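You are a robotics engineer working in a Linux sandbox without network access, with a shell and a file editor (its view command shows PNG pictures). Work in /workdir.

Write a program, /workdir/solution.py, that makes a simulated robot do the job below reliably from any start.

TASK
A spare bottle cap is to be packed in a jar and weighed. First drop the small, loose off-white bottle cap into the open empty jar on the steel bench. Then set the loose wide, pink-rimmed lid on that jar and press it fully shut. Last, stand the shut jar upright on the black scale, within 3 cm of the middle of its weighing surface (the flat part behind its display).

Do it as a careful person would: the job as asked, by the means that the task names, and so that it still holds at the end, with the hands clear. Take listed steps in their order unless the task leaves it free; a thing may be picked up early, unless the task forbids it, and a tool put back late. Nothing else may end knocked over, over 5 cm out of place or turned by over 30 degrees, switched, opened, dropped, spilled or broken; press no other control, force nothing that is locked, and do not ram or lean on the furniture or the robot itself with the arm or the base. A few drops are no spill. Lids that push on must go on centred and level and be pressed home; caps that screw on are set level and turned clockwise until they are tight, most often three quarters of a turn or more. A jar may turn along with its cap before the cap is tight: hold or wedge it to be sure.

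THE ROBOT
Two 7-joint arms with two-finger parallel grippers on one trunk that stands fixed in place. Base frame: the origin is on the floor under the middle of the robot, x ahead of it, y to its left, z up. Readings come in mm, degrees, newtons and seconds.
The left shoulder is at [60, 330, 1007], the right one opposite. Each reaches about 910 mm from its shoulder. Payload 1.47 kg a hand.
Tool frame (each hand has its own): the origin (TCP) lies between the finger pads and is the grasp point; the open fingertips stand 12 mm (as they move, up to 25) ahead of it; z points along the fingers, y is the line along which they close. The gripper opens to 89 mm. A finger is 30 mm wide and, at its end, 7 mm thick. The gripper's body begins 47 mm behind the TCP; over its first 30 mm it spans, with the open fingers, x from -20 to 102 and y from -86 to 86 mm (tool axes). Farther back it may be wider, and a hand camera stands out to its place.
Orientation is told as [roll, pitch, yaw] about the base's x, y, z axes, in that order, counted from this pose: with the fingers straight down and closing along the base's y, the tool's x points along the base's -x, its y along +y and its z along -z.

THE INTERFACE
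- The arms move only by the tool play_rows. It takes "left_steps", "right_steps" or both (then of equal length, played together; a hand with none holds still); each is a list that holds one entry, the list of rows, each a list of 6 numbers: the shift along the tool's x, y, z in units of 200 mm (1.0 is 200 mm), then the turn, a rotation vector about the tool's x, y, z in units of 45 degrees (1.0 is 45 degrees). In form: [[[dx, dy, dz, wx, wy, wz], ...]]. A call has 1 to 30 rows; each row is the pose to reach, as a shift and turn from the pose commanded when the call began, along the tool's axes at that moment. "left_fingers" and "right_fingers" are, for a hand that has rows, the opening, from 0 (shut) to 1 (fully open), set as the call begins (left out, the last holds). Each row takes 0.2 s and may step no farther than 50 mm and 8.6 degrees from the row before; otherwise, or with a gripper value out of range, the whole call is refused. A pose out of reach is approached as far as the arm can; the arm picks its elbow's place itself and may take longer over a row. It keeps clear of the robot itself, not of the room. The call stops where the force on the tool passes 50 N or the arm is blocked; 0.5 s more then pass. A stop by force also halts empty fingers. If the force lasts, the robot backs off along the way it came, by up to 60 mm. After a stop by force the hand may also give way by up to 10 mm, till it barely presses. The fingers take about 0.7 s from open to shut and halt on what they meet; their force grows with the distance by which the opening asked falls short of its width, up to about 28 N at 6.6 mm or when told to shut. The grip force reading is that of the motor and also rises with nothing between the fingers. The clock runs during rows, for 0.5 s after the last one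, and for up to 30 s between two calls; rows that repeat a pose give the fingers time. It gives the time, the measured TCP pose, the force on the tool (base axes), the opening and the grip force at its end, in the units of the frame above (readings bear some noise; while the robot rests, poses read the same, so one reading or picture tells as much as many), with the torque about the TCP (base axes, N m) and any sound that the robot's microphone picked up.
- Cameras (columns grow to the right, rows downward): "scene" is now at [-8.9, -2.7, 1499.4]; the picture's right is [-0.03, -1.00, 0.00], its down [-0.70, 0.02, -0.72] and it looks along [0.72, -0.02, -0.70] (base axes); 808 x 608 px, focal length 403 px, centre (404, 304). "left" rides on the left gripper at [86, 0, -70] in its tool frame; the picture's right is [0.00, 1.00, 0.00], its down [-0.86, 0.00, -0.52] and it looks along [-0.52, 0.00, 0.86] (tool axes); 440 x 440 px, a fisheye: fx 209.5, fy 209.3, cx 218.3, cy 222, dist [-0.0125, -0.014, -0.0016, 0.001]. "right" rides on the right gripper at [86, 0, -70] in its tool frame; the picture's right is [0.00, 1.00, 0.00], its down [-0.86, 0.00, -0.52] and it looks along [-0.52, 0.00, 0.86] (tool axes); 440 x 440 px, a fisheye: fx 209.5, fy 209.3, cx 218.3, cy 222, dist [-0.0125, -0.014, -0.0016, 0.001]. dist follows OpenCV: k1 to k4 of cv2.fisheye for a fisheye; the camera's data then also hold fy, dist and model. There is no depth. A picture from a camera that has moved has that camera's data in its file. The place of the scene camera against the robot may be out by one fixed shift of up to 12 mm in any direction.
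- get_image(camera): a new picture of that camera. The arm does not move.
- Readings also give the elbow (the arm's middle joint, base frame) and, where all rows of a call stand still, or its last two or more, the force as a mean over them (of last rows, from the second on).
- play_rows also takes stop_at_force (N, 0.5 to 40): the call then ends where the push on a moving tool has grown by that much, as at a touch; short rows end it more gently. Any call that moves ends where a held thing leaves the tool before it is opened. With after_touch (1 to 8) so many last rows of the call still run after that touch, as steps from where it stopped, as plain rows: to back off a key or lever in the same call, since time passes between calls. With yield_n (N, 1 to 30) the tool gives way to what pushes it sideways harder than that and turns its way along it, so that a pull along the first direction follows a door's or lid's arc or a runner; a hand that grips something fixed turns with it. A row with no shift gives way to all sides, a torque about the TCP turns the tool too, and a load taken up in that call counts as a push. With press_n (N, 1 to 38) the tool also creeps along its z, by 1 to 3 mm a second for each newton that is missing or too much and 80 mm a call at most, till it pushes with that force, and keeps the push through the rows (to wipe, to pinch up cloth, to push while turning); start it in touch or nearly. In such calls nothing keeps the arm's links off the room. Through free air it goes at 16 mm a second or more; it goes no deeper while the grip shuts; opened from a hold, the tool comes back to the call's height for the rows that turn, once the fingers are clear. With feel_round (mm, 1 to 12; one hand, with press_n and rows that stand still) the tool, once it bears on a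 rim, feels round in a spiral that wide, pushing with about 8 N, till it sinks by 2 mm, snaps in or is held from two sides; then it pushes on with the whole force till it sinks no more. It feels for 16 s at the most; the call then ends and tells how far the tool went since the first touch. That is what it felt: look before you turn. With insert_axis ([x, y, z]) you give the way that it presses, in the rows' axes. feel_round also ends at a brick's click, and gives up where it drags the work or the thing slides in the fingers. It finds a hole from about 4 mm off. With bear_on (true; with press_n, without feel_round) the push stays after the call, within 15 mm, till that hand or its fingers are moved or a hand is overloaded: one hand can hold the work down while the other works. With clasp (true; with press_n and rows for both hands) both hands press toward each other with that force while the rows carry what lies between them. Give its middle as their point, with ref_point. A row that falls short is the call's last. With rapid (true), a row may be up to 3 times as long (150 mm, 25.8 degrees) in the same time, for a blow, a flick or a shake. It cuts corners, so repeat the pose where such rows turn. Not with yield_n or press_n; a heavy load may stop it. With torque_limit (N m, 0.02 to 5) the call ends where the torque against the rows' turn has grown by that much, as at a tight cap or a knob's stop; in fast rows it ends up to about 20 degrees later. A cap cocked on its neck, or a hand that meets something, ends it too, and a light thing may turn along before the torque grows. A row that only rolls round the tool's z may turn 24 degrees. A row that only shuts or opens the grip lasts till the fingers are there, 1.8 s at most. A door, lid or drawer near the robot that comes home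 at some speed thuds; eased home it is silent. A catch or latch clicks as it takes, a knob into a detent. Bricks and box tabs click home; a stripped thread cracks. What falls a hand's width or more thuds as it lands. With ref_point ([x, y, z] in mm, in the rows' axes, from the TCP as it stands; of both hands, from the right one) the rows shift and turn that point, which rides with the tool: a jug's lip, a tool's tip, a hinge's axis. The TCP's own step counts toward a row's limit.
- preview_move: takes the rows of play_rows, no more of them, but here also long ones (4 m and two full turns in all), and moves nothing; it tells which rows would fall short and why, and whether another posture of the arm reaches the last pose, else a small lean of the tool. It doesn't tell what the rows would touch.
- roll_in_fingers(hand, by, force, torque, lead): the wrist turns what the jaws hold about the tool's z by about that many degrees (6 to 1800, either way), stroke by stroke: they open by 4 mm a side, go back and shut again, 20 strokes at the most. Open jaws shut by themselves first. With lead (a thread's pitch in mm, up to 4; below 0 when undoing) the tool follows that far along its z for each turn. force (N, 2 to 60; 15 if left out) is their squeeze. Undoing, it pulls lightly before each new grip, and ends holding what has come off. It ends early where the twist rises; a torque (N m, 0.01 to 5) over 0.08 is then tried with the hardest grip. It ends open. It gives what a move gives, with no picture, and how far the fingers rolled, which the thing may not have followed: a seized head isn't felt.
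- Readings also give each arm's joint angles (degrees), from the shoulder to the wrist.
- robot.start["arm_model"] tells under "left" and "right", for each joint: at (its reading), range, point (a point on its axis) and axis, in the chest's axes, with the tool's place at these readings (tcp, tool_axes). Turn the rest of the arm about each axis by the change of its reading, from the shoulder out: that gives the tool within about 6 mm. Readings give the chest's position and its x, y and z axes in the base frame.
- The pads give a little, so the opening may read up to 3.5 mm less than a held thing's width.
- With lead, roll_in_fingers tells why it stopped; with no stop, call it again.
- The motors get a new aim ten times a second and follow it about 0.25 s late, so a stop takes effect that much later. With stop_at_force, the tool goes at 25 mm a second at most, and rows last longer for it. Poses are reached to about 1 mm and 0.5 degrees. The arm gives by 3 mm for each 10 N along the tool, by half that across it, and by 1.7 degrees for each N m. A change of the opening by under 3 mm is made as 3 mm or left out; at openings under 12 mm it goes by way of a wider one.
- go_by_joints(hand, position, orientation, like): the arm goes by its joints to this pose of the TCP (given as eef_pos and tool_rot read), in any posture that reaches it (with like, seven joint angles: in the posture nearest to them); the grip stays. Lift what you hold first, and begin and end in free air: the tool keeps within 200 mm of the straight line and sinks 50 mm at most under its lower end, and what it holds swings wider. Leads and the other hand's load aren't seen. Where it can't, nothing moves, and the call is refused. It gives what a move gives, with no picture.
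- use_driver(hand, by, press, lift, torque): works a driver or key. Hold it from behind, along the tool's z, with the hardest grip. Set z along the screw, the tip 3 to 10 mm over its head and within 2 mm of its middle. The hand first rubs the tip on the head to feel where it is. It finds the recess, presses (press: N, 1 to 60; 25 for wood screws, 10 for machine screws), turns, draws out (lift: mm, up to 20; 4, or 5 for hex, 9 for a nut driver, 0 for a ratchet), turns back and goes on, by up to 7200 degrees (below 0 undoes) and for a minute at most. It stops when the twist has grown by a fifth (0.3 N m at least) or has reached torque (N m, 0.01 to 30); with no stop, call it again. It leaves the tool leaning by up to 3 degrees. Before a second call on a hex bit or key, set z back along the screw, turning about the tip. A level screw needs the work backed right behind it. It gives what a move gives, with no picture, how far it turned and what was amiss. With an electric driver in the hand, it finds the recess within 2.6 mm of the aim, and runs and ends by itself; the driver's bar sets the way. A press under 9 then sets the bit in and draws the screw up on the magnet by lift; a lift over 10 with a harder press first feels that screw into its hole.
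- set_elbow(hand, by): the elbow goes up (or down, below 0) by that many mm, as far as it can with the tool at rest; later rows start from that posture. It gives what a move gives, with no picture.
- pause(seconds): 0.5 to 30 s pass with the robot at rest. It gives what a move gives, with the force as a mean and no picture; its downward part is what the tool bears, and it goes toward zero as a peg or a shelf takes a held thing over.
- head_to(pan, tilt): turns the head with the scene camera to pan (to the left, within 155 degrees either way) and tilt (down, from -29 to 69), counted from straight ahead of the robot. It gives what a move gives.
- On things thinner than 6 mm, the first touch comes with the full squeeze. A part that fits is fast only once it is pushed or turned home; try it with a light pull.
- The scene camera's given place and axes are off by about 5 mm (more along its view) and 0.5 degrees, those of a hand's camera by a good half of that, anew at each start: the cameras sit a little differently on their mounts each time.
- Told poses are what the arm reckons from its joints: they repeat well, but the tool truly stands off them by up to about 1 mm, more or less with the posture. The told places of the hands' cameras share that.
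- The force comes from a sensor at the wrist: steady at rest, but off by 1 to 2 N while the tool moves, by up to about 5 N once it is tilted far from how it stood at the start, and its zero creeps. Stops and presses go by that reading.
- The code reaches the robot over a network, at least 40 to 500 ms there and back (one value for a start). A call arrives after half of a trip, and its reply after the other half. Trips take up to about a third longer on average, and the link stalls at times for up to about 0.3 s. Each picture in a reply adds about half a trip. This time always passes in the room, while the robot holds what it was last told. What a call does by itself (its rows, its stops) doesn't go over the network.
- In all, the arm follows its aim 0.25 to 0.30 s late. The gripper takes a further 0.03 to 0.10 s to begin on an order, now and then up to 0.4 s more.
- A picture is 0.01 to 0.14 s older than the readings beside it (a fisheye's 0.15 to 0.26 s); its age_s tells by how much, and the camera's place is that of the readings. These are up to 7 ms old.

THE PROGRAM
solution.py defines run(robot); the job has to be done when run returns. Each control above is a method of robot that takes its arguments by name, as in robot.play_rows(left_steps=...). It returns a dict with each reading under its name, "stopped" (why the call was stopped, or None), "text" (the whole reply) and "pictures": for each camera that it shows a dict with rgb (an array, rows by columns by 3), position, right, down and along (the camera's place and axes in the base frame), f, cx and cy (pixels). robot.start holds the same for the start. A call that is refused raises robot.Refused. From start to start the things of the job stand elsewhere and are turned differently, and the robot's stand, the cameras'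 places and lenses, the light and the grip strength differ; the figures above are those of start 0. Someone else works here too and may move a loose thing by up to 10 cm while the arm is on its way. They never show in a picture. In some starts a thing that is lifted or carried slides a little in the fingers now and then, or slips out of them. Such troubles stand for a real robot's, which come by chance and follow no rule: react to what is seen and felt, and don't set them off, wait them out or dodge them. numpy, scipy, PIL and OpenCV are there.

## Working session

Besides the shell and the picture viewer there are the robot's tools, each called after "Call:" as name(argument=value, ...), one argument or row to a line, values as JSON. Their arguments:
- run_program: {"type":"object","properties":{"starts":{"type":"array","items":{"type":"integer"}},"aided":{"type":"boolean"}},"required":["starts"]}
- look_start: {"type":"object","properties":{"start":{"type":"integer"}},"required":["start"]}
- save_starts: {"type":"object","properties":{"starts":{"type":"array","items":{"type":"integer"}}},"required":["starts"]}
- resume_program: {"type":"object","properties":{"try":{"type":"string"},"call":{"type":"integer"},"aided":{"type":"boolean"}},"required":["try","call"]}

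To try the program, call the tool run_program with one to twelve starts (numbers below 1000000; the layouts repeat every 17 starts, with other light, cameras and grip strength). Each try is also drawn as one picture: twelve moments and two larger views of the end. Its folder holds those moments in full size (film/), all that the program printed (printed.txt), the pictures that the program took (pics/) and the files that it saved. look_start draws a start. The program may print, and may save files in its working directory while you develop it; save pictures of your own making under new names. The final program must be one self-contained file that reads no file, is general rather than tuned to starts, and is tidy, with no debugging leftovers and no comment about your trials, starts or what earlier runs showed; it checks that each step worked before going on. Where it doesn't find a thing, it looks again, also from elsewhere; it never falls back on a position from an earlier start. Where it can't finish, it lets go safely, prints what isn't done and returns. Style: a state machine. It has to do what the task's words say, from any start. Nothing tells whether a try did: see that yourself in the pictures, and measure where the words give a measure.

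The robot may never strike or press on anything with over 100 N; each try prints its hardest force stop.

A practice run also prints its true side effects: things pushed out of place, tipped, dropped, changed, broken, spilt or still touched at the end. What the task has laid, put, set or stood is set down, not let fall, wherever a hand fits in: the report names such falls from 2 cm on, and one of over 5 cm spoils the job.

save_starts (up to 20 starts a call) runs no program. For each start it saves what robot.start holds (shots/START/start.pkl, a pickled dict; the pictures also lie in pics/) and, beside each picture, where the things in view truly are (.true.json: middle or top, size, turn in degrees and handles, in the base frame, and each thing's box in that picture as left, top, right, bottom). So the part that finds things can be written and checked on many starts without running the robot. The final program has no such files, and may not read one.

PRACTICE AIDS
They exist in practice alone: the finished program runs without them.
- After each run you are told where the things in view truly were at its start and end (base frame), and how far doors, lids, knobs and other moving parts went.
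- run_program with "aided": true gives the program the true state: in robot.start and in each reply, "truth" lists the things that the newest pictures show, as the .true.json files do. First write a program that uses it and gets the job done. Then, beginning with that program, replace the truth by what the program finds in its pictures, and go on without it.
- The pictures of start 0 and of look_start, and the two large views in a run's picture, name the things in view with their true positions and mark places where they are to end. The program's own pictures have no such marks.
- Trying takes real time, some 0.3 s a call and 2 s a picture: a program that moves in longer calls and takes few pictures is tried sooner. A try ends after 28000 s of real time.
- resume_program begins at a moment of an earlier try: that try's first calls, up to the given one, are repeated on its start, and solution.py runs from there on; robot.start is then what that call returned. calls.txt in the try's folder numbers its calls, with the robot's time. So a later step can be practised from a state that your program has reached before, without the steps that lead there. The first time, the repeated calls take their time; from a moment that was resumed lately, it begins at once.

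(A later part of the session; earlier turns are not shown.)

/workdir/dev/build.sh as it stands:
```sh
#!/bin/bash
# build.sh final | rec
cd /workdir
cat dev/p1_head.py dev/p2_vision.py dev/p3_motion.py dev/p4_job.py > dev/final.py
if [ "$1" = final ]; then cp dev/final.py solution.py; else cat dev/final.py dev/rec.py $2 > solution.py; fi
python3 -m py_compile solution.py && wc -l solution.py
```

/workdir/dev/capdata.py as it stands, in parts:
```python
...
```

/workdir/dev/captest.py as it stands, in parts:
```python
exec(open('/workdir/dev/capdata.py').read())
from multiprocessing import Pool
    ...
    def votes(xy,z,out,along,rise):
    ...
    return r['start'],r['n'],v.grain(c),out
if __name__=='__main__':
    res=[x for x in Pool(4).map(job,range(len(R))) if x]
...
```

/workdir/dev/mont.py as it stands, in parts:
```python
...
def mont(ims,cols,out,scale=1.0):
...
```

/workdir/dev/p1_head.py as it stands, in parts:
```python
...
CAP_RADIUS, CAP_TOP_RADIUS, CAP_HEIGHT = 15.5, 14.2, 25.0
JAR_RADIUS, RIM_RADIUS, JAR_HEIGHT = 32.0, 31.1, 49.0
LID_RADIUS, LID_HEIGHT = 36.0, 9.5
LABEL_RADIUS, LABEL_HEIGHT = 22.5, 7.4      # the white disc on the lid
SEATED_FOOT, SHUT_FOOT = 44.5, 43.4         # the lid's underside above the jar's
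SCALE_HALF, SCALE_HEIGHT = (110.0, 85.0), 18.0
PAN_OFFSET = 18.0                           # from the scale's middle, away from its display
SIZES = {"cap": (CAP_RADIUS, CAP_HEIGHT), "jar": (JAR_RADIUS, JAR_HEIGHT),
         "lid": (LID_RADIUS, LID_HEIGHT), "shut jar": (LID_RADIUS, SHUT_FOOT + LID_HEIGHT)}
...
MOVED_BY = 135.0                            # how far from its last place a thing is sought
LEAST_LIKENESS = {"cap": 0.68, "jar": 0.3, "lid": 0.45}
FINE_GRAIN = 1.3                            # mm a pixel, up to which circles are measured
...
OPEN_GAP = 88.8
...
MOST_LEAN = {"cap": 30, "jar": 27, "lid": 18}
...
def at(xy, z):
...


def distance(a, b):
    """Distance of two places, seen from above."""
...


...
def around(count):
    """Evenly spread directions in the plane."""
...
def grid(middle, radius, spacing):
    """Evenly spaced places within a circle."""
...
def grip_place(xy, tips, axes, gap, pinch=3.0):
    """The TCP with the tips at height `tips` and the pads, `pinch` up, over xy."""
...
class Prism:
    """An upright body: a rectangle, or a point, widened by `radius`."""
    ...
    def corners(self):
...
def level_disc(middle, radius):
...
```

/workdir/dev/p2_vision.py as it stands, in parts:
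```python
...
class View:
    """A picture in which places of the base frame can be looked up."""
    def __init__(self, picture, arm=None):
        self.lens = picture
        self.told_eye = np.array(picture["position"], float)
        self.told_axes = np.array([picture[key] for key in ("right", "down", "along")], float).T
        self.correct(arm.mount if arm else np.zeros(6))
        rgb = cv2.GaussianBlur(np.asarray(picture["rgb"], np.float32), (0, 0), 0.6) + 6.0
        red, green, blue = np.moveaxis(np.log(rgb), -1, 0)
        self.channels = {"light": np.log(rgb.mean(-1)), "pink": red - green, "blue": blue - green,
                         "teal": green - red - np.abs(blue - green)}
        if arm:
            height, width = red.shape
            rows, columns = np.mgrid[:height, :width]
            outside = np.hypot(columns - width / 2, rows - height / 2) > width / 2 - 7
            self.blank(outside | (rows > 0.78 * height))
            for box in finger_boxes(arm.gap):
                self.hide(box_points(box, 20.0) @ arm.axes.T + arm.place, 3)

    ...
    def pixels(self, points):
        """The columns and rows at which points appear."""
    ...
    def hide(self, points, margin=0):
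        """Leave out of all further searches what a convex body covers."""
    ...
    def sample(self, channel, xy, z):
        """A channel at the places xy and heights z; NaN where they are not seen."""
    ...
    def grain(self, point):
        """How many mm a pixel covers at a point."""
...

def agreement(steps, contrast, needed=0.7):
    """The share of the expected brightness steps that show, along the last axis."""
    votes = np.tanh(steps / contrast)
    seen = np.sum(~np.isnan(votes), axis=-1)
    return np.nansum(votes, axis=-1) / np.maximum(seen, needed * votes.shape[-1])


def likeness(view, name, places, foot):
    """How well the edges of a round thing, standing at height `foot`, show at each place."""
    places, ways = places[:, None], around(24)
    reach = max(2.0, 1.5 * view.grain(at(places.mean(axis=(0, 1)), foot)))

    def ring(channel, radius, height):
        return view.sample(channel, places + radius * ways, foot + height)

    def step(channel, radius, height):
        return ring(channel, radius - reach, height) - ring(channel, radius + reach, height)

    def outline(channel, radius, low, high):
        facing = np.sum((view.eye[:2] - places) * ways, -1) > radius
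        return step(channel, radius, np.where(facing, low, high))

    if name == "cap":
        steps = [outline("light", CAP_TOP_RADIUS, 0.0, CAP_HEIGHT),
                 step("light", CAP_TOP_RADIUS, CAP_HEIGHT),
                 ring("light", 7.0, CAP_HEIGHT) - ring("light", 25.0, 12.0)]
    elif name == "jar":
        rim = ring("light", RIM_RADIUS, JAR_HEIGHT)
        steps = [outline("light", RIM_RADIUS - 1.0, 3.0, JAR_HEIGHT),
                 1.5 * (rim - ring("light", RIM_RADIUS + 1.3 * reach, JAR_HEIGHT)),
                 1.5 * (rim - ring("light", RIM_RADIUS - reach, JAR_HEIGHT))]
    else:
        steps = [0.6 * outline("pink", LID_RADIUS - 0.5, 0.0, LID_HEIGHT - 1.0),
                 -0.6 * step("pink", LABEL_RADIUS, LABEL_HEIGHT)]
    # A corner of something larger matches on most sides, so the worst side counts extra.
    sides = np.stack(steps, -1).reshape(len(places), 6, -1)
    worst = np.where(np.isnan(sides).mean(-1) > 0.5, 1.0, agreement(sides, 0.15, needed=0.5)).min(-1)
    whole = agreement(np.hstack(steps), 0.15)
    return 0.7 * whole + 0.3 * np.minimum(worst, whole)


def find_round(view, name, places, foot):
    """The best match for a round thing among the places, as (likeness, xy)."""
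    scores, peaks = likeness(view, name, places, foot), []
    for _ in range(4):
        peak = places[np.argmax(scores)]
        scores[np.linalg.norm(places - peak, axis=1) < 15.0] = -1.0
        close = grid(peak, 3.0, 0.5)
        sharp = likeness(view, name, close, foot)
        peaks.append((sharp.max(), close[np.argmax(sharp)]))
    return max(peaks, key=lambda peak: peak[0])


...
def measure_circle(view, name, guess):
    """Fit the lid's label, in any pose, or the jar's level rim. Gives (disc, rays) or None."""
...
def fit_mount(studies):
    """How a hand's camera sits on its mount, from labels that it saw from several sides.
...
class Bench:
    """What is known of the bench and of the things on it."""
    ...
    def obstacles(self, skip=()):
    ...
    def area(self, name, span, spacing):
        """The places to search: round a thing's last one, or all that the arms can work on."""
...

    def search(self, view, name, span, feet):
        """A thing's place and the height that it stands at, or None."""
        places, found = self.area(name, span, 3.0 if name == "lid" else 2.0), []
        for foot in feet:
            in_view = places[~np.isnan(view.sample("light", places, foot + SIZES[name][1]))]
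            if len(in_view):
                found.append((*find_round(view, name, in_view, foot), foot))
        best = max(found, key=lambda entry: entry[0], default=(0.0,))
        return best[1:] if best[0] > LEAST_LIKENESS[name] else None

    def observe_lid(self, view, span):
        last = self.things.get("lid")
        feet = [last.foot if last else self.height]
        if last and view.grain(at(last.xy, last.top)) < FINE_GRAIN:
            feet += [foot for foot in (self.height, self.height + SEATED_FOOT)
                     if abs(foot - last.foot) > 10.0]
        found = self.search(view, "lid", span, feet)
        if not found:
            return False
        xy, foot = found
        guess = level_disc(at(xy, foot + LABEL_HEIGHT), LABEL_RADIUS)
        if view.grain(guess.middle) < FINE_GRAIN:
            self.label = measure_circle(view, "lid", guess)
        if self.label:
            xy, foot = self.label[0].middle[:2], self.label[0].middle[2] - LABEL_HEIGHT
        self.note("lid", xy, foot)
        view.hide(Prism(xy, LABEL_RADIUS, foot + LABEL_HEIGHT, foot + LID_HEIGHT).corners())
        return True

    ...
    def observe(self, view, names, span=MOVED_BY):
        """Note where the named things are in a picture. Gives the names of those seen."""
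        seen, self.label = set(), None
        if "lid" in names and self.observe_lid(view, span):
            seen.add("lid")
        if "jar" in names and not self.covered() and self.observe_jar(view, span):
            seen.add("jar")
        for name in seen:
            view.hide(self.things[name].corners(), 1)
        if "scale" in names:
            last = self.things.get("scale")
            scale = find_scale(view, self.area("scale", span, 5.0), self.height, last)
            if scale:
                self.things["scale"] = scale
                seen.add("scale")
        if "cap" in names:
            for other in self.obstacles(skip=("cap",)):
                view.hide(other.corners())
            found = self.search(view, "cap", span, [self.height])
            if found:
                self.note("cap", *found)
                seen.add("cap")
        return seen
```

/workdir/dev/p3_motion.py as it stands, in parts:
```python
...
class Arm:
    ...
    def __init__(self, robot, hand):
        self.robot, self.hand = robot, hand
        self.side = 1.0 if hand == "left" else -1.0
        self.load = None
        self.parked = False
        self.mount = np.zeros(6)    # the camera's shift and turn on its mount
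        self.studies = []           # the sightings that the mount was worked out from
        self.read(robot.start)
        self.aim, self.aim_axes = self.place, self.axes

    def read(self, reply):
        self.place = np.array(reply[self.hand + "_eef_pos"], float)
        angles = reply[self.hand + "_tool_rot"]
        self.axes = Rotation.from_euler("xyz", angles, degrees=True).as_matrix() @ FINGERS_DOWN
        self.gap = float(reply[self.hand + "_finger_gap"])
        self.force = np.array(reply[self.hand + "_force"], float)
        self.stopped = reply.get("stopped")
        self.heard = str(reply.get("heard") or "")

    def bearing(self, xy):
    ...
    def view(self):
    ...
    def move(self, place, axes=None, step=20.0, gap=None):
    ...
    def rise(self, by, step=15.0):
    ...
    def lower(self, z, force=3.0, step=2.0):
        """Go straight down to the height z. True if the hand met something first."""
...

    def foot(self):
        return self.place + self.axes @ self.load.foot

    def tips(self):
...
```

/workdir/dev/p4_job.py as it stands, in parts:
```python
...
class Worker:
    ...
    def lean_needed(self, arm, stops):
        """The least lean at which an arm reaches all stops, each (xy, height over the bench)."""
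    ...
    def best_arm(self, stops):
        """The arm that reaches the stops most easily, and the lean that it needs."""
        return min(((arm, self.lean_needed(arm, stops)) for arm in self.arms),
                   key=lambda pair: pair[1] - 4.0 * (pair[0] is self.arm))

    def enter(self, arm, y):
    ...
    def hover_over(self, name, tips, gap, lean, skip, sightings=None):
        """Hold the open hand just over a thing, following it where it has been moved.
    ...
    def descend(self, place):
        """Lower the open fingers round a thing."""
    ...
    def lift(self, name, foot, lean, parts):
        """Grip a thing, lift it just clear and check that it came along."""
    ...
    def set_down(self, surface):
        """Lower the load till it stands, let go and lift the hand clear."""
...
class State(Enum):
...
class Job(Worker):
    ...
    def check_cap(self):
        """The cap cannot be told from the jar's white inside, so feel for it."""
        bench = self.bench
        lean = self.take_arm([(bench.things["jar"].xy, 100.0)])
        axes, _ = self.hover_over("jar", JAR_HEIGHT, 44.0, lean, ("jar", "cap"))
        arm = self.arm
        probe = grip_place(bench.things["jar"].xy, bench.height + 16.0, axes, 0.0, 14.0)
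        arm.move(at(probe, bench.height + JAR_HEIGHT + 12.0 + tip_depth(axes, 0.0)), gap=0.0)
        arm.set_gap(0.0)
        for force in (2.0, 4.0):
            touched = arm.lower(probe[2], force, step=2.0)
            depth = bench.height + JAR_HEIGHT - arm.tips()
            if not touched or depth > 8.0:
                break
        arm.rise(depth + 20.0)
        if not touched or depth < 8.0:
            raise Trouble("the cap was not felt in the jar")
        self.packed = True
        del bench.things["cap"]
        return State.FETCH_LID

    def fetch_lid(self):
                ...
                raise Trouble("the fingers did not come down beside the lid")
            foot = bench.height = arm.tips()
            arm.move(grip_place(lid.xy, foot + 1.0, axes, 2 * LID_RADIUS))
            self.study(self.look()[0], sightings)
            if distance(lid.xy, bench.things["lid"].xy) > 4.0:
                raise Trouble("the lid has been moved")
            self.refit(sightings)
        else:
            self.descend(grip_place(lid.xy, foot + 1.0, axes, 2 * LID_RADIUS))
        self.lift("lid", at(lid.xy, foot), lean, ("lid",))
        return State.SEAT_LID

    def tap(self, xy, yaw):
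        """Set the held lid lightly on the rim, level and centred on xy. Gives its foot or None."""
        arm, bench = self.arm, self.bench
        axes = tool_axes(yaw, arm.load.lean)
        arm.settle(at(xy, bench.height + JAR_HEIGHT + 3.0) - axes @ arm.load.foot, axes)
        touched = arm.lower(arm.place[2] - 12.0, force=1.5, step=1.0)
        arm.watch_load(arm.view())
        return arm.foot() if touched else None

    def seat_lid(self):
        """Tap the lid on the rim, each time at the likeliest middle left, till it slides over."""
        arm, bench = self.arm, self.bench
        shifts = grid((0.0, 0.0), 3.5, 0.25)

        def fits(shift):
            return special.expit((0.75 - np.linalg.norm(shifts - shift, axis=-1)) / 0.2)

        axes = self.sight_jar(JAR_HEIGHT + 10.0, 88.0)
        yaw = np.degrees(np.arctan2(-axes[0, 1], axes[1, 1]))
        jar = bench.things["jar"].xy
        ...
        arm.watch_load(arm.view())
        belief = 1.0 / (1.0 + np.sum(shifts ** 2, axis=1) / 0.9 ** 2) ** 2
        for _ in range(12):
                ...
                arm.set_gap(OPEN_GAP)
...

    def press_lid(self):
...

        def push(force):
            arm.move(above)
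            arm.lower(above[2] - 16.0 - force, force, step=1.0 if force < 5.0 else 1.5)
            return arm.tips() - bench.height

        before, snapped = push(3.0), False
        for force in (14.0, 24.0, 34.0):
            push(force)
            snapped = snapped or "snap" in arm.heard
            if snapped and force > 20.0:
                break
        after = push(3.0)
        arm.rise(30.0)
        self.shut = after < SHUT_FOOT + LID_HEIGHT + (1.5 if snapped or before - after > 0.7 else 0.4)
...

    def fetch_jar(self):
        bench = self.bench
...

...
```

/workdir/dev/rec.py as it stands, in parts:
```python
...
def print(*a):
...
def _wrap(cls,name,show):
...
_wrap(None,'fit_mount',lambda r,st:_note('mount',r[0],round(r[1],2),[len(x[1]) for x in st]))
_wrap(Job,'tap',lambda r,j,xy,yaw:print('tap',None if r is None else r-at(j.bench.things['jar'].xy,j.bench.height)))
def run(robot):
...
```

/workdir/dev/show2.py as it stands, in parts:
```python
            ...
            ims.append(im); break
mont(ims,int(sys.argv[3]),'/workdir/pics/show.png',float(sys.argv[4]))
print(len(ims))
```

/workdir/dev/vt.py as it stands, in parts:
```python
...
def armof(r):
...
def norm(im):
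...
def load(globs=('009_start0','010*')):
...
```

```bash
cd /workdir; cat >> dev/capdata.py <<'E'
def jarviews(globs):
    R=load(globs); out=[]; mounts={}; seen=set()
    for r in R:
        if r.get('mount') is not None: mounts[r['start'],r['cam']]=r['mount']
    for r in R:
        if r['cam']=='scene' or 'used cream jar' not in r['truth']: continue
        j=np.array(r['truth']['used cream jar']['centre'],float); l=r['T']['lid']
        if abs(j[2]-905)>1.5 or distance(l,j)<60: continue
        a=armof(r)
        key=(r['start'],tuple((a.place/12).round()),round(a.gap/10))
        if key in seen: continue
        seen.add(key)
        a.mount=mounts.get((r['start'],r['cam']),np.zeros(6))
        r['arm']=a; r['c']=j; out.append(r)
    return out
def hide_others(v,r,names):
    T=r['T']
    for n,k in (('lid','lid'),('jar','used cream jar'),('cap','aloe gel cap')):
        if n in names and k in T and T[k][2]>(897 if n!='jar' else 0):
            rad,h=SIZES[n]; v.hide(Prism(T[k][:2],rad+1,T[k][2]-h/2,T[k][2]+h/2).corners(),2)
E
cat > /tmp/v.py <<'E'
exec(open('/workdir/dev/capdata.py').read())
R=jarviews(('009*','010*','011*')); out=[]
for r in R:
    v=View(r['pic'],r['arm']); c=r['c']; hide_others(v,r,('lid','cap'))
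    vis=1-np.isnan(v.sample('light',c[None,:2]+around(24)*31,929.)).mean()
    if vis<.5: continue
    s,xy=find_round(v,'jar',grid(c,8,2.),880.)
    m=measure_circle(v,'jar',level_disc(at(xy,929),RIM_RADIUS)) if v.grain(at(c,929))<FINE_GRAIN else 'far'
    col,row=v.pixels(at(c,915)); k=int(60/v.grain(at(c,915)))
    im=cv2.getRectSubPix(cv2.cvtColor(r['pic']['rgb'],cv2.COLOR_RGB2BGR),(2*k,2*k),(float(col),float(row)))
    im=cv2.resize(norm(im),(180,180),interpolation=cv2.INTER_CUBIC)
    cv2.putText(im,f"{r['start'][9:]}/{r['n']} {s:.2f} v{vis:.1f} {'X' if m is None else 'far' if m=='far' else ''}",(2,14),0,0.45,(0,255,255),1); out.append((s-(m is None),im))
out.sort(key=lambda x:x[0]); print(len(out),sum(s<0 for s,_ in out),sum(0<s<.3 for s,_ in out))
mont([x[1] for x in out[:32]],8,'pics/show.png',1.0)
E
python3 /tmp/v.py
```

```text
142 19 11
```

View /workdir/pics/show.png

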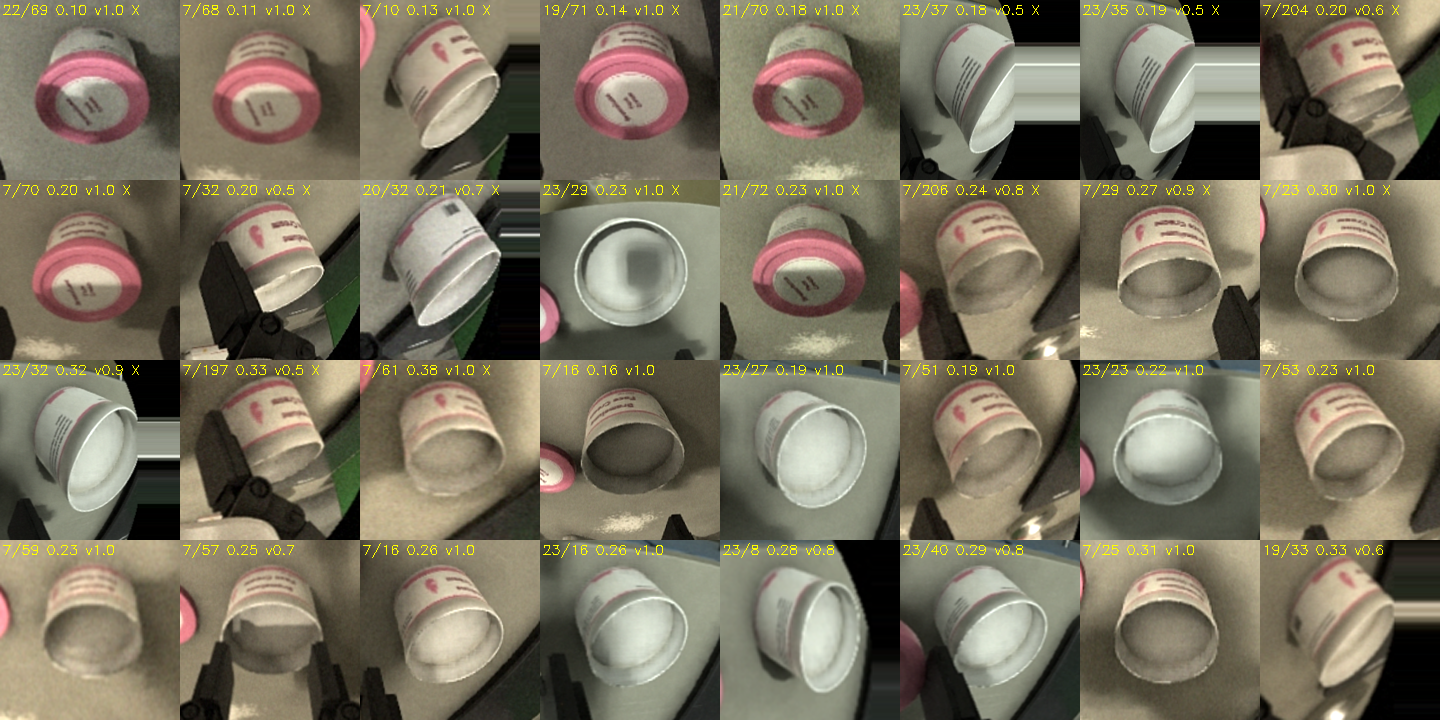

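```bash
cd /workdir; cat > /tmp/m.py <<'E'
exec(open('/workdir/dev/capdata.py').read())
R=load(('009*','010*')); M={}
for st in sorted({r['start'] for r in R}):
  for cam in ('left','right'):
    S=[]
    for r in R:
        if r['start']==st and r['cam']==cam and 'lid' in r['truth'] and abs(r['truth']['lid']['centre'][2]-885)<1:
            a=armof(r); c=np.array(r['truth']['lid']['centre'],float)
            if a.gap<80 and distance(a.place,c)<30: continue
            v=View(r['pic'],a)
            if v.grain(c)>1.3: continue
            s,xy=find_round(v,'lid',grid(c,15,3.),880.)
            m=measure_circle(v,'lid',level_disc(at(xy,887.4),22.5)) if s>.5 else None
            if m: S.append((v,m[1])); c0=c
    if len(S)>=3:
        M[st,cam],e=fit_mount([(at(c0,887.4),S)]); print(st,cam,len(S),M[st,cam],round(e,2))
pickle.dump(M,open('/workdir/dev/mounts.pkl','wb'))
E
python3 /tmp/m.py
sed -i "s/    mounts={}$/    mounts=pickle.load(open('\/workdir\/dev\/mounts.pkl','rb'))/; s/out=\[\]; mounts={}; seen/out=[]; mounts=pickle.load(open('\/workdir\/dev\/mounts.pkl','rb')); seen/" dev/capdata.py
sed -i "s/if abs(j\[2\]-905)>1.5 or distance(l,j)<60: continue/if abs(j[2]-905)>1.5 or distance(l,j)<60 or (r['start'][:3]<'011' and r['n']>60): continue/" dev/capdata.py
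cat > dev/jartest.py <<'E'
exec(open('/workdir/dev/capdata.py').read())
from multiprocessing import Pool
def m(v,need=.7): return np.nansum(v,-1)/np.maximum(np.sum(~np.isnan(v),-1),need*v.shape[-1])
def edge(view,places,r,z,ch,c,k=1.2,least=1.2,n=24):
    places=places[:,None]; ways=around(n); al=ways[:,::-1]*[-1,1]
    reach=max(least,k*view.grain(at(places.mean(axis=(0,1)),900)))
    xy=places+r*ways
    if z is None: z=np.where(np.sum((view.eye[:2]-places)*ways,-1)>r,883,929)
    a=view.sample(ch,xy+reach*ways,z)-view.sample(ch,xy-reach*ways,z)
    b=view.sample(ch,xy+reach*al,z)-view.sample(ch,xy-reach*al,z)
    return m((a*a-b*b)/(a*a+b*b+c*c))
def ridge(view,places,ch,c,n=24):
    return m(np.tanh(view.sample(ch,places[:,None]+RIM_RADIUS*around(n),929.)/c))
OLD=likeness
O=lambda v,p:np.maximum(OLD(v,'jar',p,880.),0)
VAR={
 'old':lambda v,p,f:O(v,p),
 'r2':lambda v,p,f:ridge(v,p,'d2',.03),
 'r3':lambda v,p,f:ridge(v,p,'d3',.04),
 'r3+o':lambda v,p,f:.6*ridge(v,p,'d3',.04)+.4*O(v,p),
 'r3+e':lambda v,p,f:.6*ridge(v,p,'d3',.04)+.4*edge(v,p,32.3,None,'d3',.02),
 'r3+e+o':lambda v,p,f:.4*ridge(v,p,'d3',.04)+.3*edge(v,p,32.3,None,'d3',.02)+.3*O(v,p),
 'e+e+o':lambda v,p,f:.4*edge(v,p,32.3,929.,'d3',.02)+.3*edge(v,p,32.3,None,'d3',.02)+.3*O(v,p),
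}
R=[r for r in jarviews(('009*','010*','011*')) if r['arm'].mount.any()]
def job(i):
    global likeness
    r=R[i]; v=View(r['pic'],r['arm']); c=r['c']; T=r['T']
    L=View(r['pic']).channels['light']
    for q in (2,3): v.channels[f'd{q}']=v.channels['light']-cv2.GaussianBlur(L,(0,0),q)
    hide_others(v,r,('lid','cap'))
    v.hide(Prism(T['lid'][:2],22.5,T['lid'][2]+2,T['lid'][2]+5).corners())
    if np.isnan(v.sample('light',c[None,:2]+around(24)*31,929.)).mean()>.35: return None
    P=grid(c,135,2.); P=P[(np.linalg.norm(P-c[:2],axis=1)>15)]; P=P[~np.isnan(v.sample('light',P,929.))]
    out={}
    for n,f in VAR.items():
        likeness=lambda v,name,p,foot:f(v,p,foot)
        s,xy=find_round(v,'jar',grid(c,8,2.),880.); s2,xy2=find_round(v,'jar',P,880.)
        ok=measure_circle(v,'jar',level_disc(at(xy,929),RIM_RADIUS)) is not None
        out[n]=(s,distance(xy,c),s2,xy2-c[:2],ok)
    return r['start'],r['n'],v.grain(c),out
if __name__=='__main__':
    res=[x for x in Pool(2).map(job,range(len(R))) if x]
    pickle.dump(res,open('/tmp/jarres.pkl','wb'))
    np.set_printoptions(precision=2)
    print(len(res))
    for n in VAR:
        t=np.array([x[3][n][0] for x in res]); f=np.array([x[3][n][2] for x in res]); d=np.array([x[3][n][1] for x in res])
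        print(n,'true',np.percentile(t,[0,3,10,25,50]),'false',np.percentile(f,[50,90,97,100]),'margin',np.percentile(t-f,[0,3,10,50]),'err',np.percentile(d,[50,90,100]),'nofit',sum(not x[3][n][4] and x[2]<1.3 for x in res))
E
time python3 dev/jartest.py
```

```text
009_start0 right 11 [-3.3  1.5  1.6 -0.  -0.3  0.2] 0.31
010_start18 right 11 [ 3.9 -2.6  3.  -0.1  0.   0.2] 0.36
010_start19 right 11 [ 2.8 -3.7 -0.1 -0.3 -0.1 -0.2] 0.47
010_start20 right 11 [ 4.6  0.7  6.  -0.1  0.  -0.5] 0.41
010_start21 right 11 [ 1.3 -4.6 -3.3 -0.1 -0.   0.2] 0.28
010_start22 right 11 [ 0.9  0.2  2.3 -0.5 -0.1 -0.2] 0.26
010_start23 right 10 [ 1.3 -4.3  7.3 -0.2  0.2 -0.3] 0.28
010_start25 right 11 [ 0.5 -2.1 -3.9 -0.   0.3 -0. ] 0.41
010_start7 right 11 [ 0.6 -2.1  4.7  0.1  0.2 -0. ] 0.32
106
old true [0.12 0.23 0.38 0.45 0.54] false [0.18 0.24 0.27 0.3 ] margin [-0.07  0.07  0.19  0.34] err [1.58 2.96 5.39] nofit 5
r2 true [0.38 0.57 0.85 0.95 0.99] false [0.56 0.65 0.7  0.76] margin [-0.19 -0.04  0.25  0.41] err [1.8  3.04 5.7 ] nofit 5
r3 true [0.45 0.65 0.87 0.95 0.99] false [0.59 0.71 0.74 0.82] margin [-0.2   0.05  0.21  0.38] err [1.58 3.04 5.7 ] nofit 7
r3+o true [0.32 0.44 0.67 0.76 0.79] false [0.38 0.46 0.49 0.53] margin [-0.07  0.04  0.25  0.4 ] err [1.58 3.   4.92] nofit 5
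r3+e true [0.47 0.55 0.76 0.84 0.9 ] false [0.44 0.54 0.59 0.65] margin [0.07 0.16 0.29 0.44] err [1.58 3.29 5.15] nofit 6
r3+e+o true [0.39 0.49 0.64 0.73 0.77] false [0.33 0.39 0.44 0.47] margin [0.08 0.17 0.3  0.44] err [1.58 3.04 5.15] nofit 6
e+e+o true [0.47 0.53 0.6  0.68 0.73] false [0.35 0.43 0.47 0.53] margin [0.17 0.19 0.22 0.37] err [1.58 3.35 6.02] nofit 3
real	0m50.711s
user	1m23.875s
sys	0m11.722s
```

```bash
cd /workdir; ls shots | wc -l; ls shots | head -30 | tr '\n' ' '; ls shots/0 shots/0/pics; python3 - <<'E'
import json,glob
f=sorted(glob.glob('/workdir/shots/0/pics/*scene*true.json'))[0]
for t in (json.load(open(f)) if isinstance(json.load(open(f)),list) else json.load(open(f))['things']): print(str(t)[:200])
E
```

```text
17
0 1 10 11 12 13 14 15 16 2 3 4 5 6 7 8 9 shots/0:
pics
start.pkl

shots/0/pics:
000_left.json
000_left.png
000_left.true.json
000_right.json
000_right.png
000_right.true.json
000_scene.json
000_scene.png
000_scene.true.json
{'name': 'aloe gel cap', 'centre': [570.0, -252.0, 889.0], 'size': [31.0, 30.0, 18.0], 'yaw': 180.0, 'tilt': 0, 'foot_top_z': [880.0, 898.0], 'box': [505, 314, 520, 323]}
{'name': 'used cream jar', 'centre': [547.0, -4.0, 905.0], 'size': [64.0, 64.0, 49.0], 'yaw': -95.0, 'tilt': 0, 'foot_top_z': [880.0, 929.0], 'box': [380, 302, 412, 340]}
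{'name': 'kitchen scale pan', 'top': [666.0, 148.0, 898.0], 'size': [146.0, 140.0], 'yaw': -90.0}
{'name': 'lid', 'centre': [638.0, -362.0, 1081.0], 'size': [38.0, 38.0, 30.0], 'yaw': -85.0, 'tilt': 0, 'foot_top_z': [1066.0, 1096.0]}
{'name': 'aloe gel flip lid', 'centre': [570.0, -252.0, 902.0], 'handles': [[570.0, -237.0, 901.0]], 'moves': 'turns', 'axis': [1.0, 0.0, 0.0], 'pivot': [570.0, -267.0, 899.0], 'now': -0.0, 'shut_open
{'name': 'mouthwash bottle', 'centre': [638.0, -362.0, 986.0], 'size': [76.0, 76.0, 213.0], 'yaw': -85.0, 'tilt': 0, 'foot_top_z': [880.0, 1093.0], 'box': [535, 235, 590, 306]}
{'name': 'lid', 'centre': [580.0, -152.0, 885.0], 'size': [72.0, 72.0, 10.0], 'yaw': 180.0, 'tilt': 0, 'foot_top_z': [880.0, 889.0], 'box': [448, 302, 481, 328]}
{'name': 'kitchen scale tare button', 'centre': [562.0, 93.0, 899.0], 'handles': [[562.0, 93.0, 901.0]], 'moves': 'slides', 'axis': [0.0, 0.0, -1.0], 'now': -0.0, 'shut_open': [0.0, 2.0], 'box': [344,
{'name': 'shampoo bottle flip lid', 'centre': [770.0, -272.0, 1080.0], 'handles': [[770.0, -250.0, 1076.0]], 'moves': 'turns', 'axis': [1.0, 0.0, 0.0], 'pivot': [770.0, -293.0, 1076.0], 'now': -0.0, '
{'name': 'kitchen scale', 'centre': [648.0, 148.0, 889.0], 'size': [170.0, 220.0, 18.0], 'yaw': -90.0, 'tilt': 0, 'foot_top_z': [880.0, 898.0], 'box': [280, 261, 366, 331]}
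{'name': 'shampoo bottle', 'centre': [770.0, -272.0, 977.0], 'size': [76.0, 44.0, 195.0], 'yaw': 180.0, 'tilt': 0, 'foot_top_z': [880.0, 1075.0], 'box': [492, 190, 526, 269]}
```

```bash
cd /workdir; python3 - <<'E'
s=open('dev/p2_vision.py').read()
a=s.index("def likeness("); b=s.index("def find_round(")
s=s[:a]+'''def likeness(view, name, places, foot):
    """How well the edges of a round thing, standing at height `foot`, show at each place."""
    places, ways = places[:, None], around(24)
    grain = view.grain(at(places.mean(axis=(0, 1)), foot))
    reach, fine = max(2.0, 1.5 * grain), 1.2 * max(1.0, grain)

    def ring(channel, radius, height, shift=0.0):
        return view.sample(channel, places + radius * ways + shift, foot + height)

    def step(channel, radius, height, by=reach):
        return ring(channel, radius - by, height) - ring(channel, radius + by, height)

    def outline(radius, low, high):
        """The heights at which a ring runs along the thing's outline in the picture."""
        return np.where(np.sum((view.eye[:2] - places) * ways, -1) > radius, low, high)

    def sharpness(radius, height):
        """Whether fine edges follow a ring, whichever side of them is the brighter."""
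        onward = fine * ways[:, ::-1] * [-1.0, 1.0]
        across = step("detail", radius, height, fine) ** 2
        along = (ring("detail", radius, height, onward) - ring("detail", radius, height, -onward)) ** 2
        return share((across - along) / (across + along + 0.02 ** 2))

    if name == "lid":
        return all_round([0.6 * step("pink", LID_RADIUS - 0.5, outline(LID_RADIUS, 0.0, LID_HEIGHT - 1.0)),
                          -0.6 * step("pink", LABEL_RADIUS, LABEL_HEIGHT)])
    if name == "cap":
        radius, height = CAP_TOP_RADIUS, CAP_HEIGHT
        steps = [step("light", radius, outline(radius, 0.0, height)), step("light", radius, height),
                 ring("light", 7.0, height) - ring("light", 25.0, 12.0)]
    else:
        radius, height = JAR_RADIUS, JAR_HEIGHT
        rim = ring("light", RIM_RADIUS, height)
        steps = [step("light", RIM_RADIUS - 1.0, outline(radius, 3.0, height)),
                 1.5 * (rim - ring("light", RIM_RADIUS + 1.3 * reach, height)),
                 1.5 * (rim - ring("light", RIM_RADIUS - reach, height))]
    # Seen at a slant, the steel mirrors the light and may be brighter than a white thing on it.
    return (0.4 * sharpness(radius, height) + 0.3 * sharpness(radius + 0.4, outline(radius, 1.5, height))
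            + 0.3 * np.maximum(all_round(steps), 0.0))


'''+s[b:]
a=s.index("def agreement("); b=s.index("def likeness(")
s=s[:a]+'''def share(votes, needed=0.7):
    """The mean along the last axis of the votes that are not NaN; too few count for less."""
    seen = np.sum(~np.isnan(votes), axis=-1)
    return np.nansum(votes, axis=-1) / np.maximum(seen, needed * votes.shape[-1])


def agreement(steps, contrast, needed=0.7):
    """The share of the expected brightness steps that show."""
    return share(np.tanh(steps / contrast), needed)


def all_round(steps):
    """The agreement of rings of steps. A corner matches on most sides, so the worst counts extra."""
    sides = np.stack(steps, -1).reshape(len(steps[0]), 6, -1)
    worst = np.where(np.isnan(sides).mean(-1) > 0.5, 1.0, agreement(sides, 0.15, needed=0.5)).min(-1)
    whole = agreement(np.hstack(steps), 0.15)
    return 0.7 * whole + 0.3 * np.minimum(worst, whole)


'''+s[b:]
s=s.replace('''        self.channels = {"light": np.log(rgb.mean(-1)), "pink": red - green, "blue": blue - green,
                         "teal": green - red - np.abs(blue - green)}
''','''        light = np.log(rgb.mean(-1))
        self.channels = {"light": light, "detail": light - cv2.GaussianBlur(light, (0, 0), 3.0),
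                         "pink": red - green, "blue": blue - green,
                         "teal": green - red - np.abs(blue - green)}
''')
open('dev/p2_vision.py','w').write(s)
E
cat > dev/surveytest.py <<'E'
exec(open('/workdir/dev/capdata.py').read())
import json
from multiprocessing import Pool
R=[];seen=set()
for r in load(('009*','010*','011*')):
    if r['cam']=='scene' and r['start'] not in seen: seen.add(r['start']); R.append((r['start'],r['pic'],r['T']))
for i in range(17):
    st=pickle.load(open(f'/workdir/shots/{i}/start.pkl','rb')); t=json.load(open(f'/workdir/shots/{i}/pics/000_scene.true.json'))
    t=t if isinstance(t,list) else t['things']
    R.append((f'shot{i}',st['pictures']['scene'],{x['name']:np.array(x.get('centre') or x['top']) for x in t if x['name']!='lid' or x['size'][0]>60}))
def job(i):
    n,pic,T=R[i]; v=View(pic); out=n.ljust(12); b=Bench()
    for name,k in (('lid','lid'),('jar','used cream jar'),('cap','aloe gel cap')):
        if k not in T: out+=f' {name} -'; continue
        c=T[k]; P=b.area(name,0,3. if name=='lid' else 2.)
        s,xy=find_round(v,name,grid(c,16,2.),880.)
        s2,xy2=find_round(v,name,P[np.linalg.norm(P-xy,axis=1)>20],880.)
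        out+=f' {name} {s:.2f}/{s2:.2f}'+(f'{(xy2-c[:2]).round()}' if s2>s-.1 else '')
        rad,h=SIZES[name]; v.hide(Prism(xy,rad,880,880+h).corners(),1)
    return out
if __name__=='__main__':
    print('\n'.join(Pool(2).map(job,range(len(R)))))
E
time python3 dev/surveytest.py
```

```text
009_start0   lid 0.86/0.30 jar 0.68/0.40 cap 0.86/0.64
009_start7   lid 0.81/0.29 jar 0.59/0.36 cap 0.80/0.55
010_start18  lid 0.85/0.31 jar 0.65/0.41 cap 0.78/0.61
010_start19  lid 0.83/0.33 jar 0.48/0.57[ 22. -12.] cap 0.78/0.49
010_start20  lid 0.82/0.31 jar 0.61/0.39 cap 0.81/0.52
010_start21  lid 0.84/0.29 jar 0.58/0.42 cap 0.82/0.68
010_start22  lid 0.86/0.31 jar 0.60/0.42 cap 0.84/0.61
010_start23  lid 0.83/0.31 jar 0.60/0.44 cap 0.84/0.54
010_start25  lid 0.85/0.33 jar 0.66/0.40 cap 0.82/0.51
010_start7   lid 0.81/0.29 jar 0.59/0.36 cap 0.80/0.55
011_start0   lid 0.86/0.30 jar 0.68/0.40 cap 0.86/0.64
011_start23  lid 0.83/0.31 jar 0.60/0.44 cap 0.84/0.54
011_start7   lid 0.81/0.29 jar 0.59/0.36 cap 0.80/0.55
shot0        lid 0.85/0.31 jar 0.71/0.44 cap 0.87/0.69
shot1        lid 0.86/0.35 jar 0.58/0.42 cap 0.81/0.52
shot2        lid 0.83/0.27 jar 0.73/0.39 cap 0.80/0.63
shot3        lid 0.84/0.34 jar 0.67/0.39 cap 0.82/0.51
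shot4        lid 0.86/0.27 jar 0.60/0.41 cap 0.82/0.48
shot5        lid 0.86/0.30 jar 0.65/0.41 cap 0.75/0.50
shot6        lid 0.83/0.27 jar 0.57/0.38 cap 0.79/0.52
shot7        lid 0.82/0.14 jar 0.66/0.47 cap 0.79/0.51
shot8        lid 0.85/0.33 jar 0.57/0.40 cap 0.82/0.50
shot9        lid 0.86/0.31 jar 0.62/0.40 cap 0.85/0.52
shot10       lid 0.86/0.29 jar 0.68/0.41 cap 0.81/0.46
shot11       lid 0.85/0.30 jar 0.67/0.35 cap 0.82/0.46
shot12       lid 0.85/0.29 jar 0.74/0.37 cap 0.81/0.57
shot13       lid 0.86/0.35 jar 0.66/0.39 cap 0.81/0.50
shot14       lid 0.82/0.25 jar 0.62/0.38 cap 0.79/0.56
shot15       lid 0.86/0.34 jar 0.68/0.37 cap 0.84/0.49
shot16       lid 0.84/0.24 jar 0.61/0.39 cap 0.82/0.50
real	1m10.919s
user	1m59.824s
sys	0m13.004s
```

```bash
cd /workdir; python3 - <<'E'
def sub(path,old,new):
    s=open(path).read(); assert s.count(old)==1,(path,old,s.count(old)); open(path,'w').write(s.replace(old,new))
P1,P2,P3,P4=[f'dev/{n}.py' for n in ('p1_head','p2_vision','p3_motion','p4_job')]
sub(P1,'LEAST_LIKENESS = {"cap": 0.68, "jar": 0.3, "lid": 0.45}','LEAST_LIKENESS = {"cap": (0.56, 0.7), "jar": (0.52, 0.5), "lid": (0.45, 0.45)}    # close, far')
s=open(P2).read()
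a=s.index("    def search(self"); b=s.index("    def observe_lid(")
s=s[:a]+'''    def search(self, view, name, span, feet):
        """A thing's place and the height that it stands at, or None. Its last place is favoured."""
        def best(radius, heights, favour):
            places, found = self.area(name, radius, 3.0 if name == "lid" else 2.0), [(-1.0,)]
            for foot in heights:
                in_view = places[~np.isnan(view.sample("light", places, foot + SIZES[name][1]))]
                if len(in_view):
                    score, xy = find_round(view, name, in_view, foot)
                    least = LEAST_LIKENESS[name][int(view.grain(at(xy, foot)) > FINE_GRAIN)]
                    found.append((score + favour - least, xy, foot))
            return max(found, key=lambda entry: entry[0])

        found = best(4.0, feet[:1], 0.1) if name in self.things else (-1.0,)
        if found[0] < 0.2:
            found = max(found, best(span, feet, 0.0), key=lambda entry: entry[0])
        return found[1:] if found[0] > 0.0 else None

'''+s[b:]
s=s.replace('''            for other in self.obstacles(skip=("cap",)):
                view.hide(other.corners())
            found''','''            found''')
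s=s.replace('''        peak = places[np.argmax(scores)]
        scores[''','''        if peaks and scores.max() < 0.0:
            break
        peak = places[np.argmax(scores)]
        scores[''')
open(P2,'w').write(s)

sub(P3,'''        self.heard = str(reply.get("heard") or "")
''','''        self.snapped = self.snapped or "snap" in str(reply.get("heard"))
''')
sub(P3,'''        self.parked = False
        self.mount''','''        self.parked = False
        self.snapped = False        # whether a snap has been heard since this was last cleared
        self.mount''')
sub(P3,'''    def foot(self):
''','''    def weight(self):
        """The downward force on the hand at rest; only its changes tell."""
        self.read(self.robot.pause(seconds=1.5))
        return -self.force[2]

    def foot(self):
''')
sub(P4,'''        """The arm that reaches the stops most easily, and the lean that it needs."""
        return min(((arm, self.lean_needed(arm, stops)) for arm in self.arms),
                   key=lambda pair: pair[1] - 4.0 * (pair[0] is self.arm))
''','''        """The arm to use, and the lean that it needs. One that is at work and can reach stays."""
        def effort(pair):
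            arm, lean = pair
            return lean - 20.0 * (arm is self.arm and lean <= MOST_LEAN["lid"]) - 4.0 * bool(arm.studies)

        return min(((arm, self.lean_needed(arm, stops)) for arm in self.arms), key=effort)
''')
sub(P4,'self.hover_over("jar", JAR_HEIGHT, 44.0, lean, ("jar", "cap"))','self.hover_over("jar", JAR_HEIGHT, OPEN_GAP, lean, ("jar", "cap"))')
sub(P4,'''        else:
            self.descend(grip_place(lid.xy, foot + 1.0, axes, 2 * LID_RADIUS))
        self.lift("lid", at(lid.xy, foot), lean, ("lid",))
        return State.SEAT_LID
''','''        else:
            self.descend(grip_place(lid.xy, foot + 1.0, axes, 2 * LID_RADIUS))
        covered = bench.covered()
        empty = arm.weight() if covered else None
        self.lift("lid", at(lid.xy, foot), lean, ("lid",))
        if covered and arm.weight() - empty > JAR_WEIGHT / 2:
            # The jar has come along, so the lid is fast on it.
            self.set_down(foot)
            self.shut = True
            return State.FETCH_JAR
        return State.SEAT_LID
''')
sub(P1,'SCALE_HALF, SCALE_HEIGHT =','JAR_WEIGHT = 0.9\nSCALE_HALF, SCALE_HEIGHT =')
sub(P4,'''        belief = 1.0 / (1.0''','''        arm.snapped = False
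        belief = 1.0 / (1.0''')
s=open(P4).read()
a=s.index("        def push(force):"); b=s.index("    def fetch_jar(")
s=s[:a]+'''        arm.move(above)
        for force in (12.0, 22.0, 32.0):
            arm.lower(above[2] - 16.0 - force, force, step=1.0)
            top = arm.tips() - bench.height
            arm.move(above)
            if arm.snapped:
                break
        arm.rise(20.0)
        self.shut = arm.snapped and abs(top - SHUT_FOOT - LID_HEIGHT) < 3.0
        return State.FETCH_JAR if self.shut else State.FETCH_LID

'''+s[b:]
open(P4,'w').write(s)
sub('dev/rec.py',"_wrap(Job,'tap'","_wrap(Arm,'weight',lambda r,a:print('weight',r))\n_wrap(Job,'tap'")
E
dev/build.sh rec
```

```text
1441 solution.py
```

Call:
run_program(
  starts=[0,7,23,1],
  aided=true,
)

```text
start 0: the program ran to its end; ended at 169 s after 117 calls; force stops 0; side effects: none; picture: runs/012_start0/film.png
truly, at the start (base frame, mm): aloe gel cap middle [570.0, -252.0, 889.0], turned 180.0 degrees; used cream jar middle [547.0, -4.0, 905.0], turned -95.0 degrees; kitchen scale pan top [666.0, 148.0, 898.0], turned -90.0 degrees; lid middle [638.0, -362.0, 1081.0], turned -85.0 degrees; aloe gel flip lid middle [570.0, -252.0, 902.0], turned to -0.0 degrees (shut 0.0, open 150.0); mouthwash bottle middle [638.0, -362.0, 986.0], turned -85.0 degrees; lid middle [580.0, -152.0, 885.0], turned 180.0 degrees; kitchen scale tare button middle [562.0, 93.0, 899.0], slid to -0.0 (shut 0.0, open 2.0); shampoo bottle flip lid middle [770.0, -272.0, 1080.0], turned to -0.0 degrees (shut 0.0, open 150.0); kitchen scale middle [648.0, 148.0, 889.0], turned -90.0 degrees; shampoo bottle middle [770.0, -272.0, 977.0], turned 180.0 degrees
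truly, at the end (base frame, mm): used cream jar middle [668.0, 146.0, 923.0], turned -77.0 degrees; kitchen scale pan top [666.0, 148.0, 898.0], turned -90.0 degrees; lid middle [638.0, -362.0, 1081.0], turned -85.0 degrees; mouthwash bottle middle [638.0, -362.0, 986.0], turned -85.0 degrees; stacking box middle [678.0, 518.0, 970.0], turned -90.0 degrees
truly, parts that move: aloe gel flip lid turns from 0 (shut) to 150 (open) degrees: -0 at the start, -0 to -0 on the way, -0 at the end; kitchen scale tare button slides from 0 (shut) to 2 (open) mm: -0 at the start, -0 to -0 on the way, -0 at the end; shampoo bottle flip lid turns from 0 (shut) to 150 (open) degrees: -0 at the start, -0 to -0 on the way, -0 at the end; right bench drawer slides from 0 (shut) to 360 (open) mm: 0 at the start, 0 to 0 on the way, 0 at the end; middle bench drawer slides from 0 (shut) to 360 (open) mm: 0 at the start, 0 to 0 on the way, 0 at the end

start 7: the program ran to its end; ended at 206 s after 124 calls; force stops 0; side effects: none; picture: runs/012_start7/film.png
truly, at the start (base frame, mm): aloe gel cap middle [663.0, -160.0, 889.0], turned 180.0 degrees; used cream jar middle [676.0, 37.0, 905.0], turned -80.0 degrees; kitchen scale pan top [759.0, 240.0, 898.0], turned -90.0 degrees; aloe gel flip lid middle [663.0, -160.0, 902.0], turned to -0.0 degrees (shut 0.0, open 150.0); lid middle [731.0, -270.0, 1081.0], turned -85.0 degrees; lid middle [673.0, -60.0, 885.0], turned 180.0 degrees; mouthwash bottle middle [731.0, -270.0, 986.0], turned -85.0 degrees; kitchen scale tare button middle [655.0, 185.0, 899.0], slid to -0.0 (shut 0.0, open 2.0)
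truly, at the end (base frame, mm): used cream jar middle [759.0, 240.0, 923.0], turned -62.0 degrees; kitchen scale pan top [759.0, 240.0, 898.0], turned -90.0 degrees; lid middle [731.0, -270.0, 1081.0], turned -85.0 degrees
truly, parts that move: aloe gel flip lid turns from 0 (shut) to 150 (open) degrees: -0 at the start, -0 to -0 on the way, -0 at the end; kitchen scale tare button slides from 0 (shut) to 2 (open) mm: -0 at the start, -0 to -0 on the way, -0 at the end; shampoo bottle flip lid turns from 0 (shut) to 150 (open) degrees: -0 at the start, -0 to -0 on the way, -0 at the end; right bench drawer slides from 0 (shut) to 360 (open) mm: 0 at the start, 0 to 0 on the way, 0 at the end; middle bench drawer slides from 0 (shut) to 360 (open) mm: 0 at the start, 0 to 0 on the way, 0 at the end; left bench drawer slides from 0 (shut) to 360 (open) mm: 0 at the start, 0 to 0 on the way, 0 at the end

start 23: the program ran to its end; ended at 214 s after 143 calls; force stops 0; side effects: none; picture: runs/012_start23/film.png
truly, at the start (base frame, mm): aloe gel cap middle [620.0, -243.0, 889.0], turned 180.0 degrees; used cream jar middle [591.0, -49.0, 905.0], turned 127.0 degrees; kitchen scale pan top [716.0, 157.0, 898.0], turned -90.0 degrees; kitchen scale tare button middle [612.0, 102.0, 899.0], slid to -0.0 (shut 0.0, open 2.0); lid middle [688.0, -353.0, 1081.0], turned -85.0 degrees; aloe gel flip lid middle [620.0, -243.0, 902.0], turned to -0.0 degrees (shut 0.0, open 150.0)
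truly, at the end (base frame, mm): used cream jar middle [718.0, 158.0, 923.0], turned 148.0 degrees; kitchen scale pan top [716.0, 157.0, 898.0], turned -90.0 degrees; lid middle [688.0, -353.0, 1081.0], turned -85.0 degrees; mouthwash bottle middle [688.0, -353.0, 986.0], turned -85.0 degrees
truly, parts that move: kitchen scale tare button slides from 0 (shut) to 2 (open) mm: -0 at the start, -0 to -0 on the way, -0 at the end; aloe gel flip lid turns from 0 (shut) to 150 (open) degrees: -0 at the start, -0 to -0 on the way, -0 at the end; shampoo bottle flip lid turns from 0 (shut) to 150 (open) degrees: -0 at the start, -0 to -0 on the way, -0 at the end; right bench drawer slides from 0 (shut) to 360 (open) mm: 0 at the start, 0 to 0 on the way, 0 at the end; middle bench drawer slides from 0 (shut) to 360 (open) mm: 0 at the start, 0 to 0 on the way, 0 at the end

start 1: the program ran to its end; ended at 228 s after 180 calls; force stops 0; side effects: none; picture: runs/012_start1/film.png
truly, at the start (base frame, mm): aloe gel cap middle [570.0, -260.0, 889.0], turned 180.0 degrees; used cream jar middle [585.0, -23.0, 905.0], turned -134.0 degrees; kitchen scale pan top [666.0, 140.0, 898.0], turned -90.0 degrees; kitchen scale tare button middle [562.0, 85.0, 899.0], slid to -0.0 (shut 0.0, open 2.0); kitchen scale middle [648.0, 140.0, 889.0], turned -90.0 degrees; lid middle [638.0, -370.0, 1081.0], turned -85.0 degrees; lid middle [580.0, -160.0, 885.0], turned 180.0 degrees; aloe gel flip lid middle [570.0, -260.0, 902.0], turned to -0.0 degrees (shut 0.0, open 150.0); mouthwash bottle middle [638.0, -370.0, 986.0], turned -85.0 degrees
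truly, at the end (base frame, mm): used cream jar middle [667.0, 142.0, 923.0], turned -117.0 degrees; kitchen scale pan top [666.0, 140.0, 898.0], turned -90.0 degrees; lid middle [638.0, -370.0, 1081.0], turned -85.0 degrees; mouthwash bottle middle [638.0, -370.0, 986.0], turned -85.0 degrees; stacking box middle [677.0, 511.0, 970.0], turned -90.0 degrees
truly, parts that move: kitchen scale tare button slides from 0 (shut) to 2 (open) mm: -0 at the start, -0 to -0 on the way, -0 at the end; aloe gel flip lid turns from 0 (shut) to 150 (open) degrees: -0 at the start, -0 to -0 on the way, -0 at the end; shampoo bottle flip lid turns from 0 (shut) to 150 (open) degrees: -0 at the start, -0 to -0 on the way, -0 at the end; right bench drawer slides from 0 (shut) to 360 (open) mm: 0 at the start, 0 to 0 on the way, 0 at the end; middle bench drawer slides from 0 (shut) to 360 (open) mm: 0 at the start, 0 to 0 on the way, 0 at the end
```

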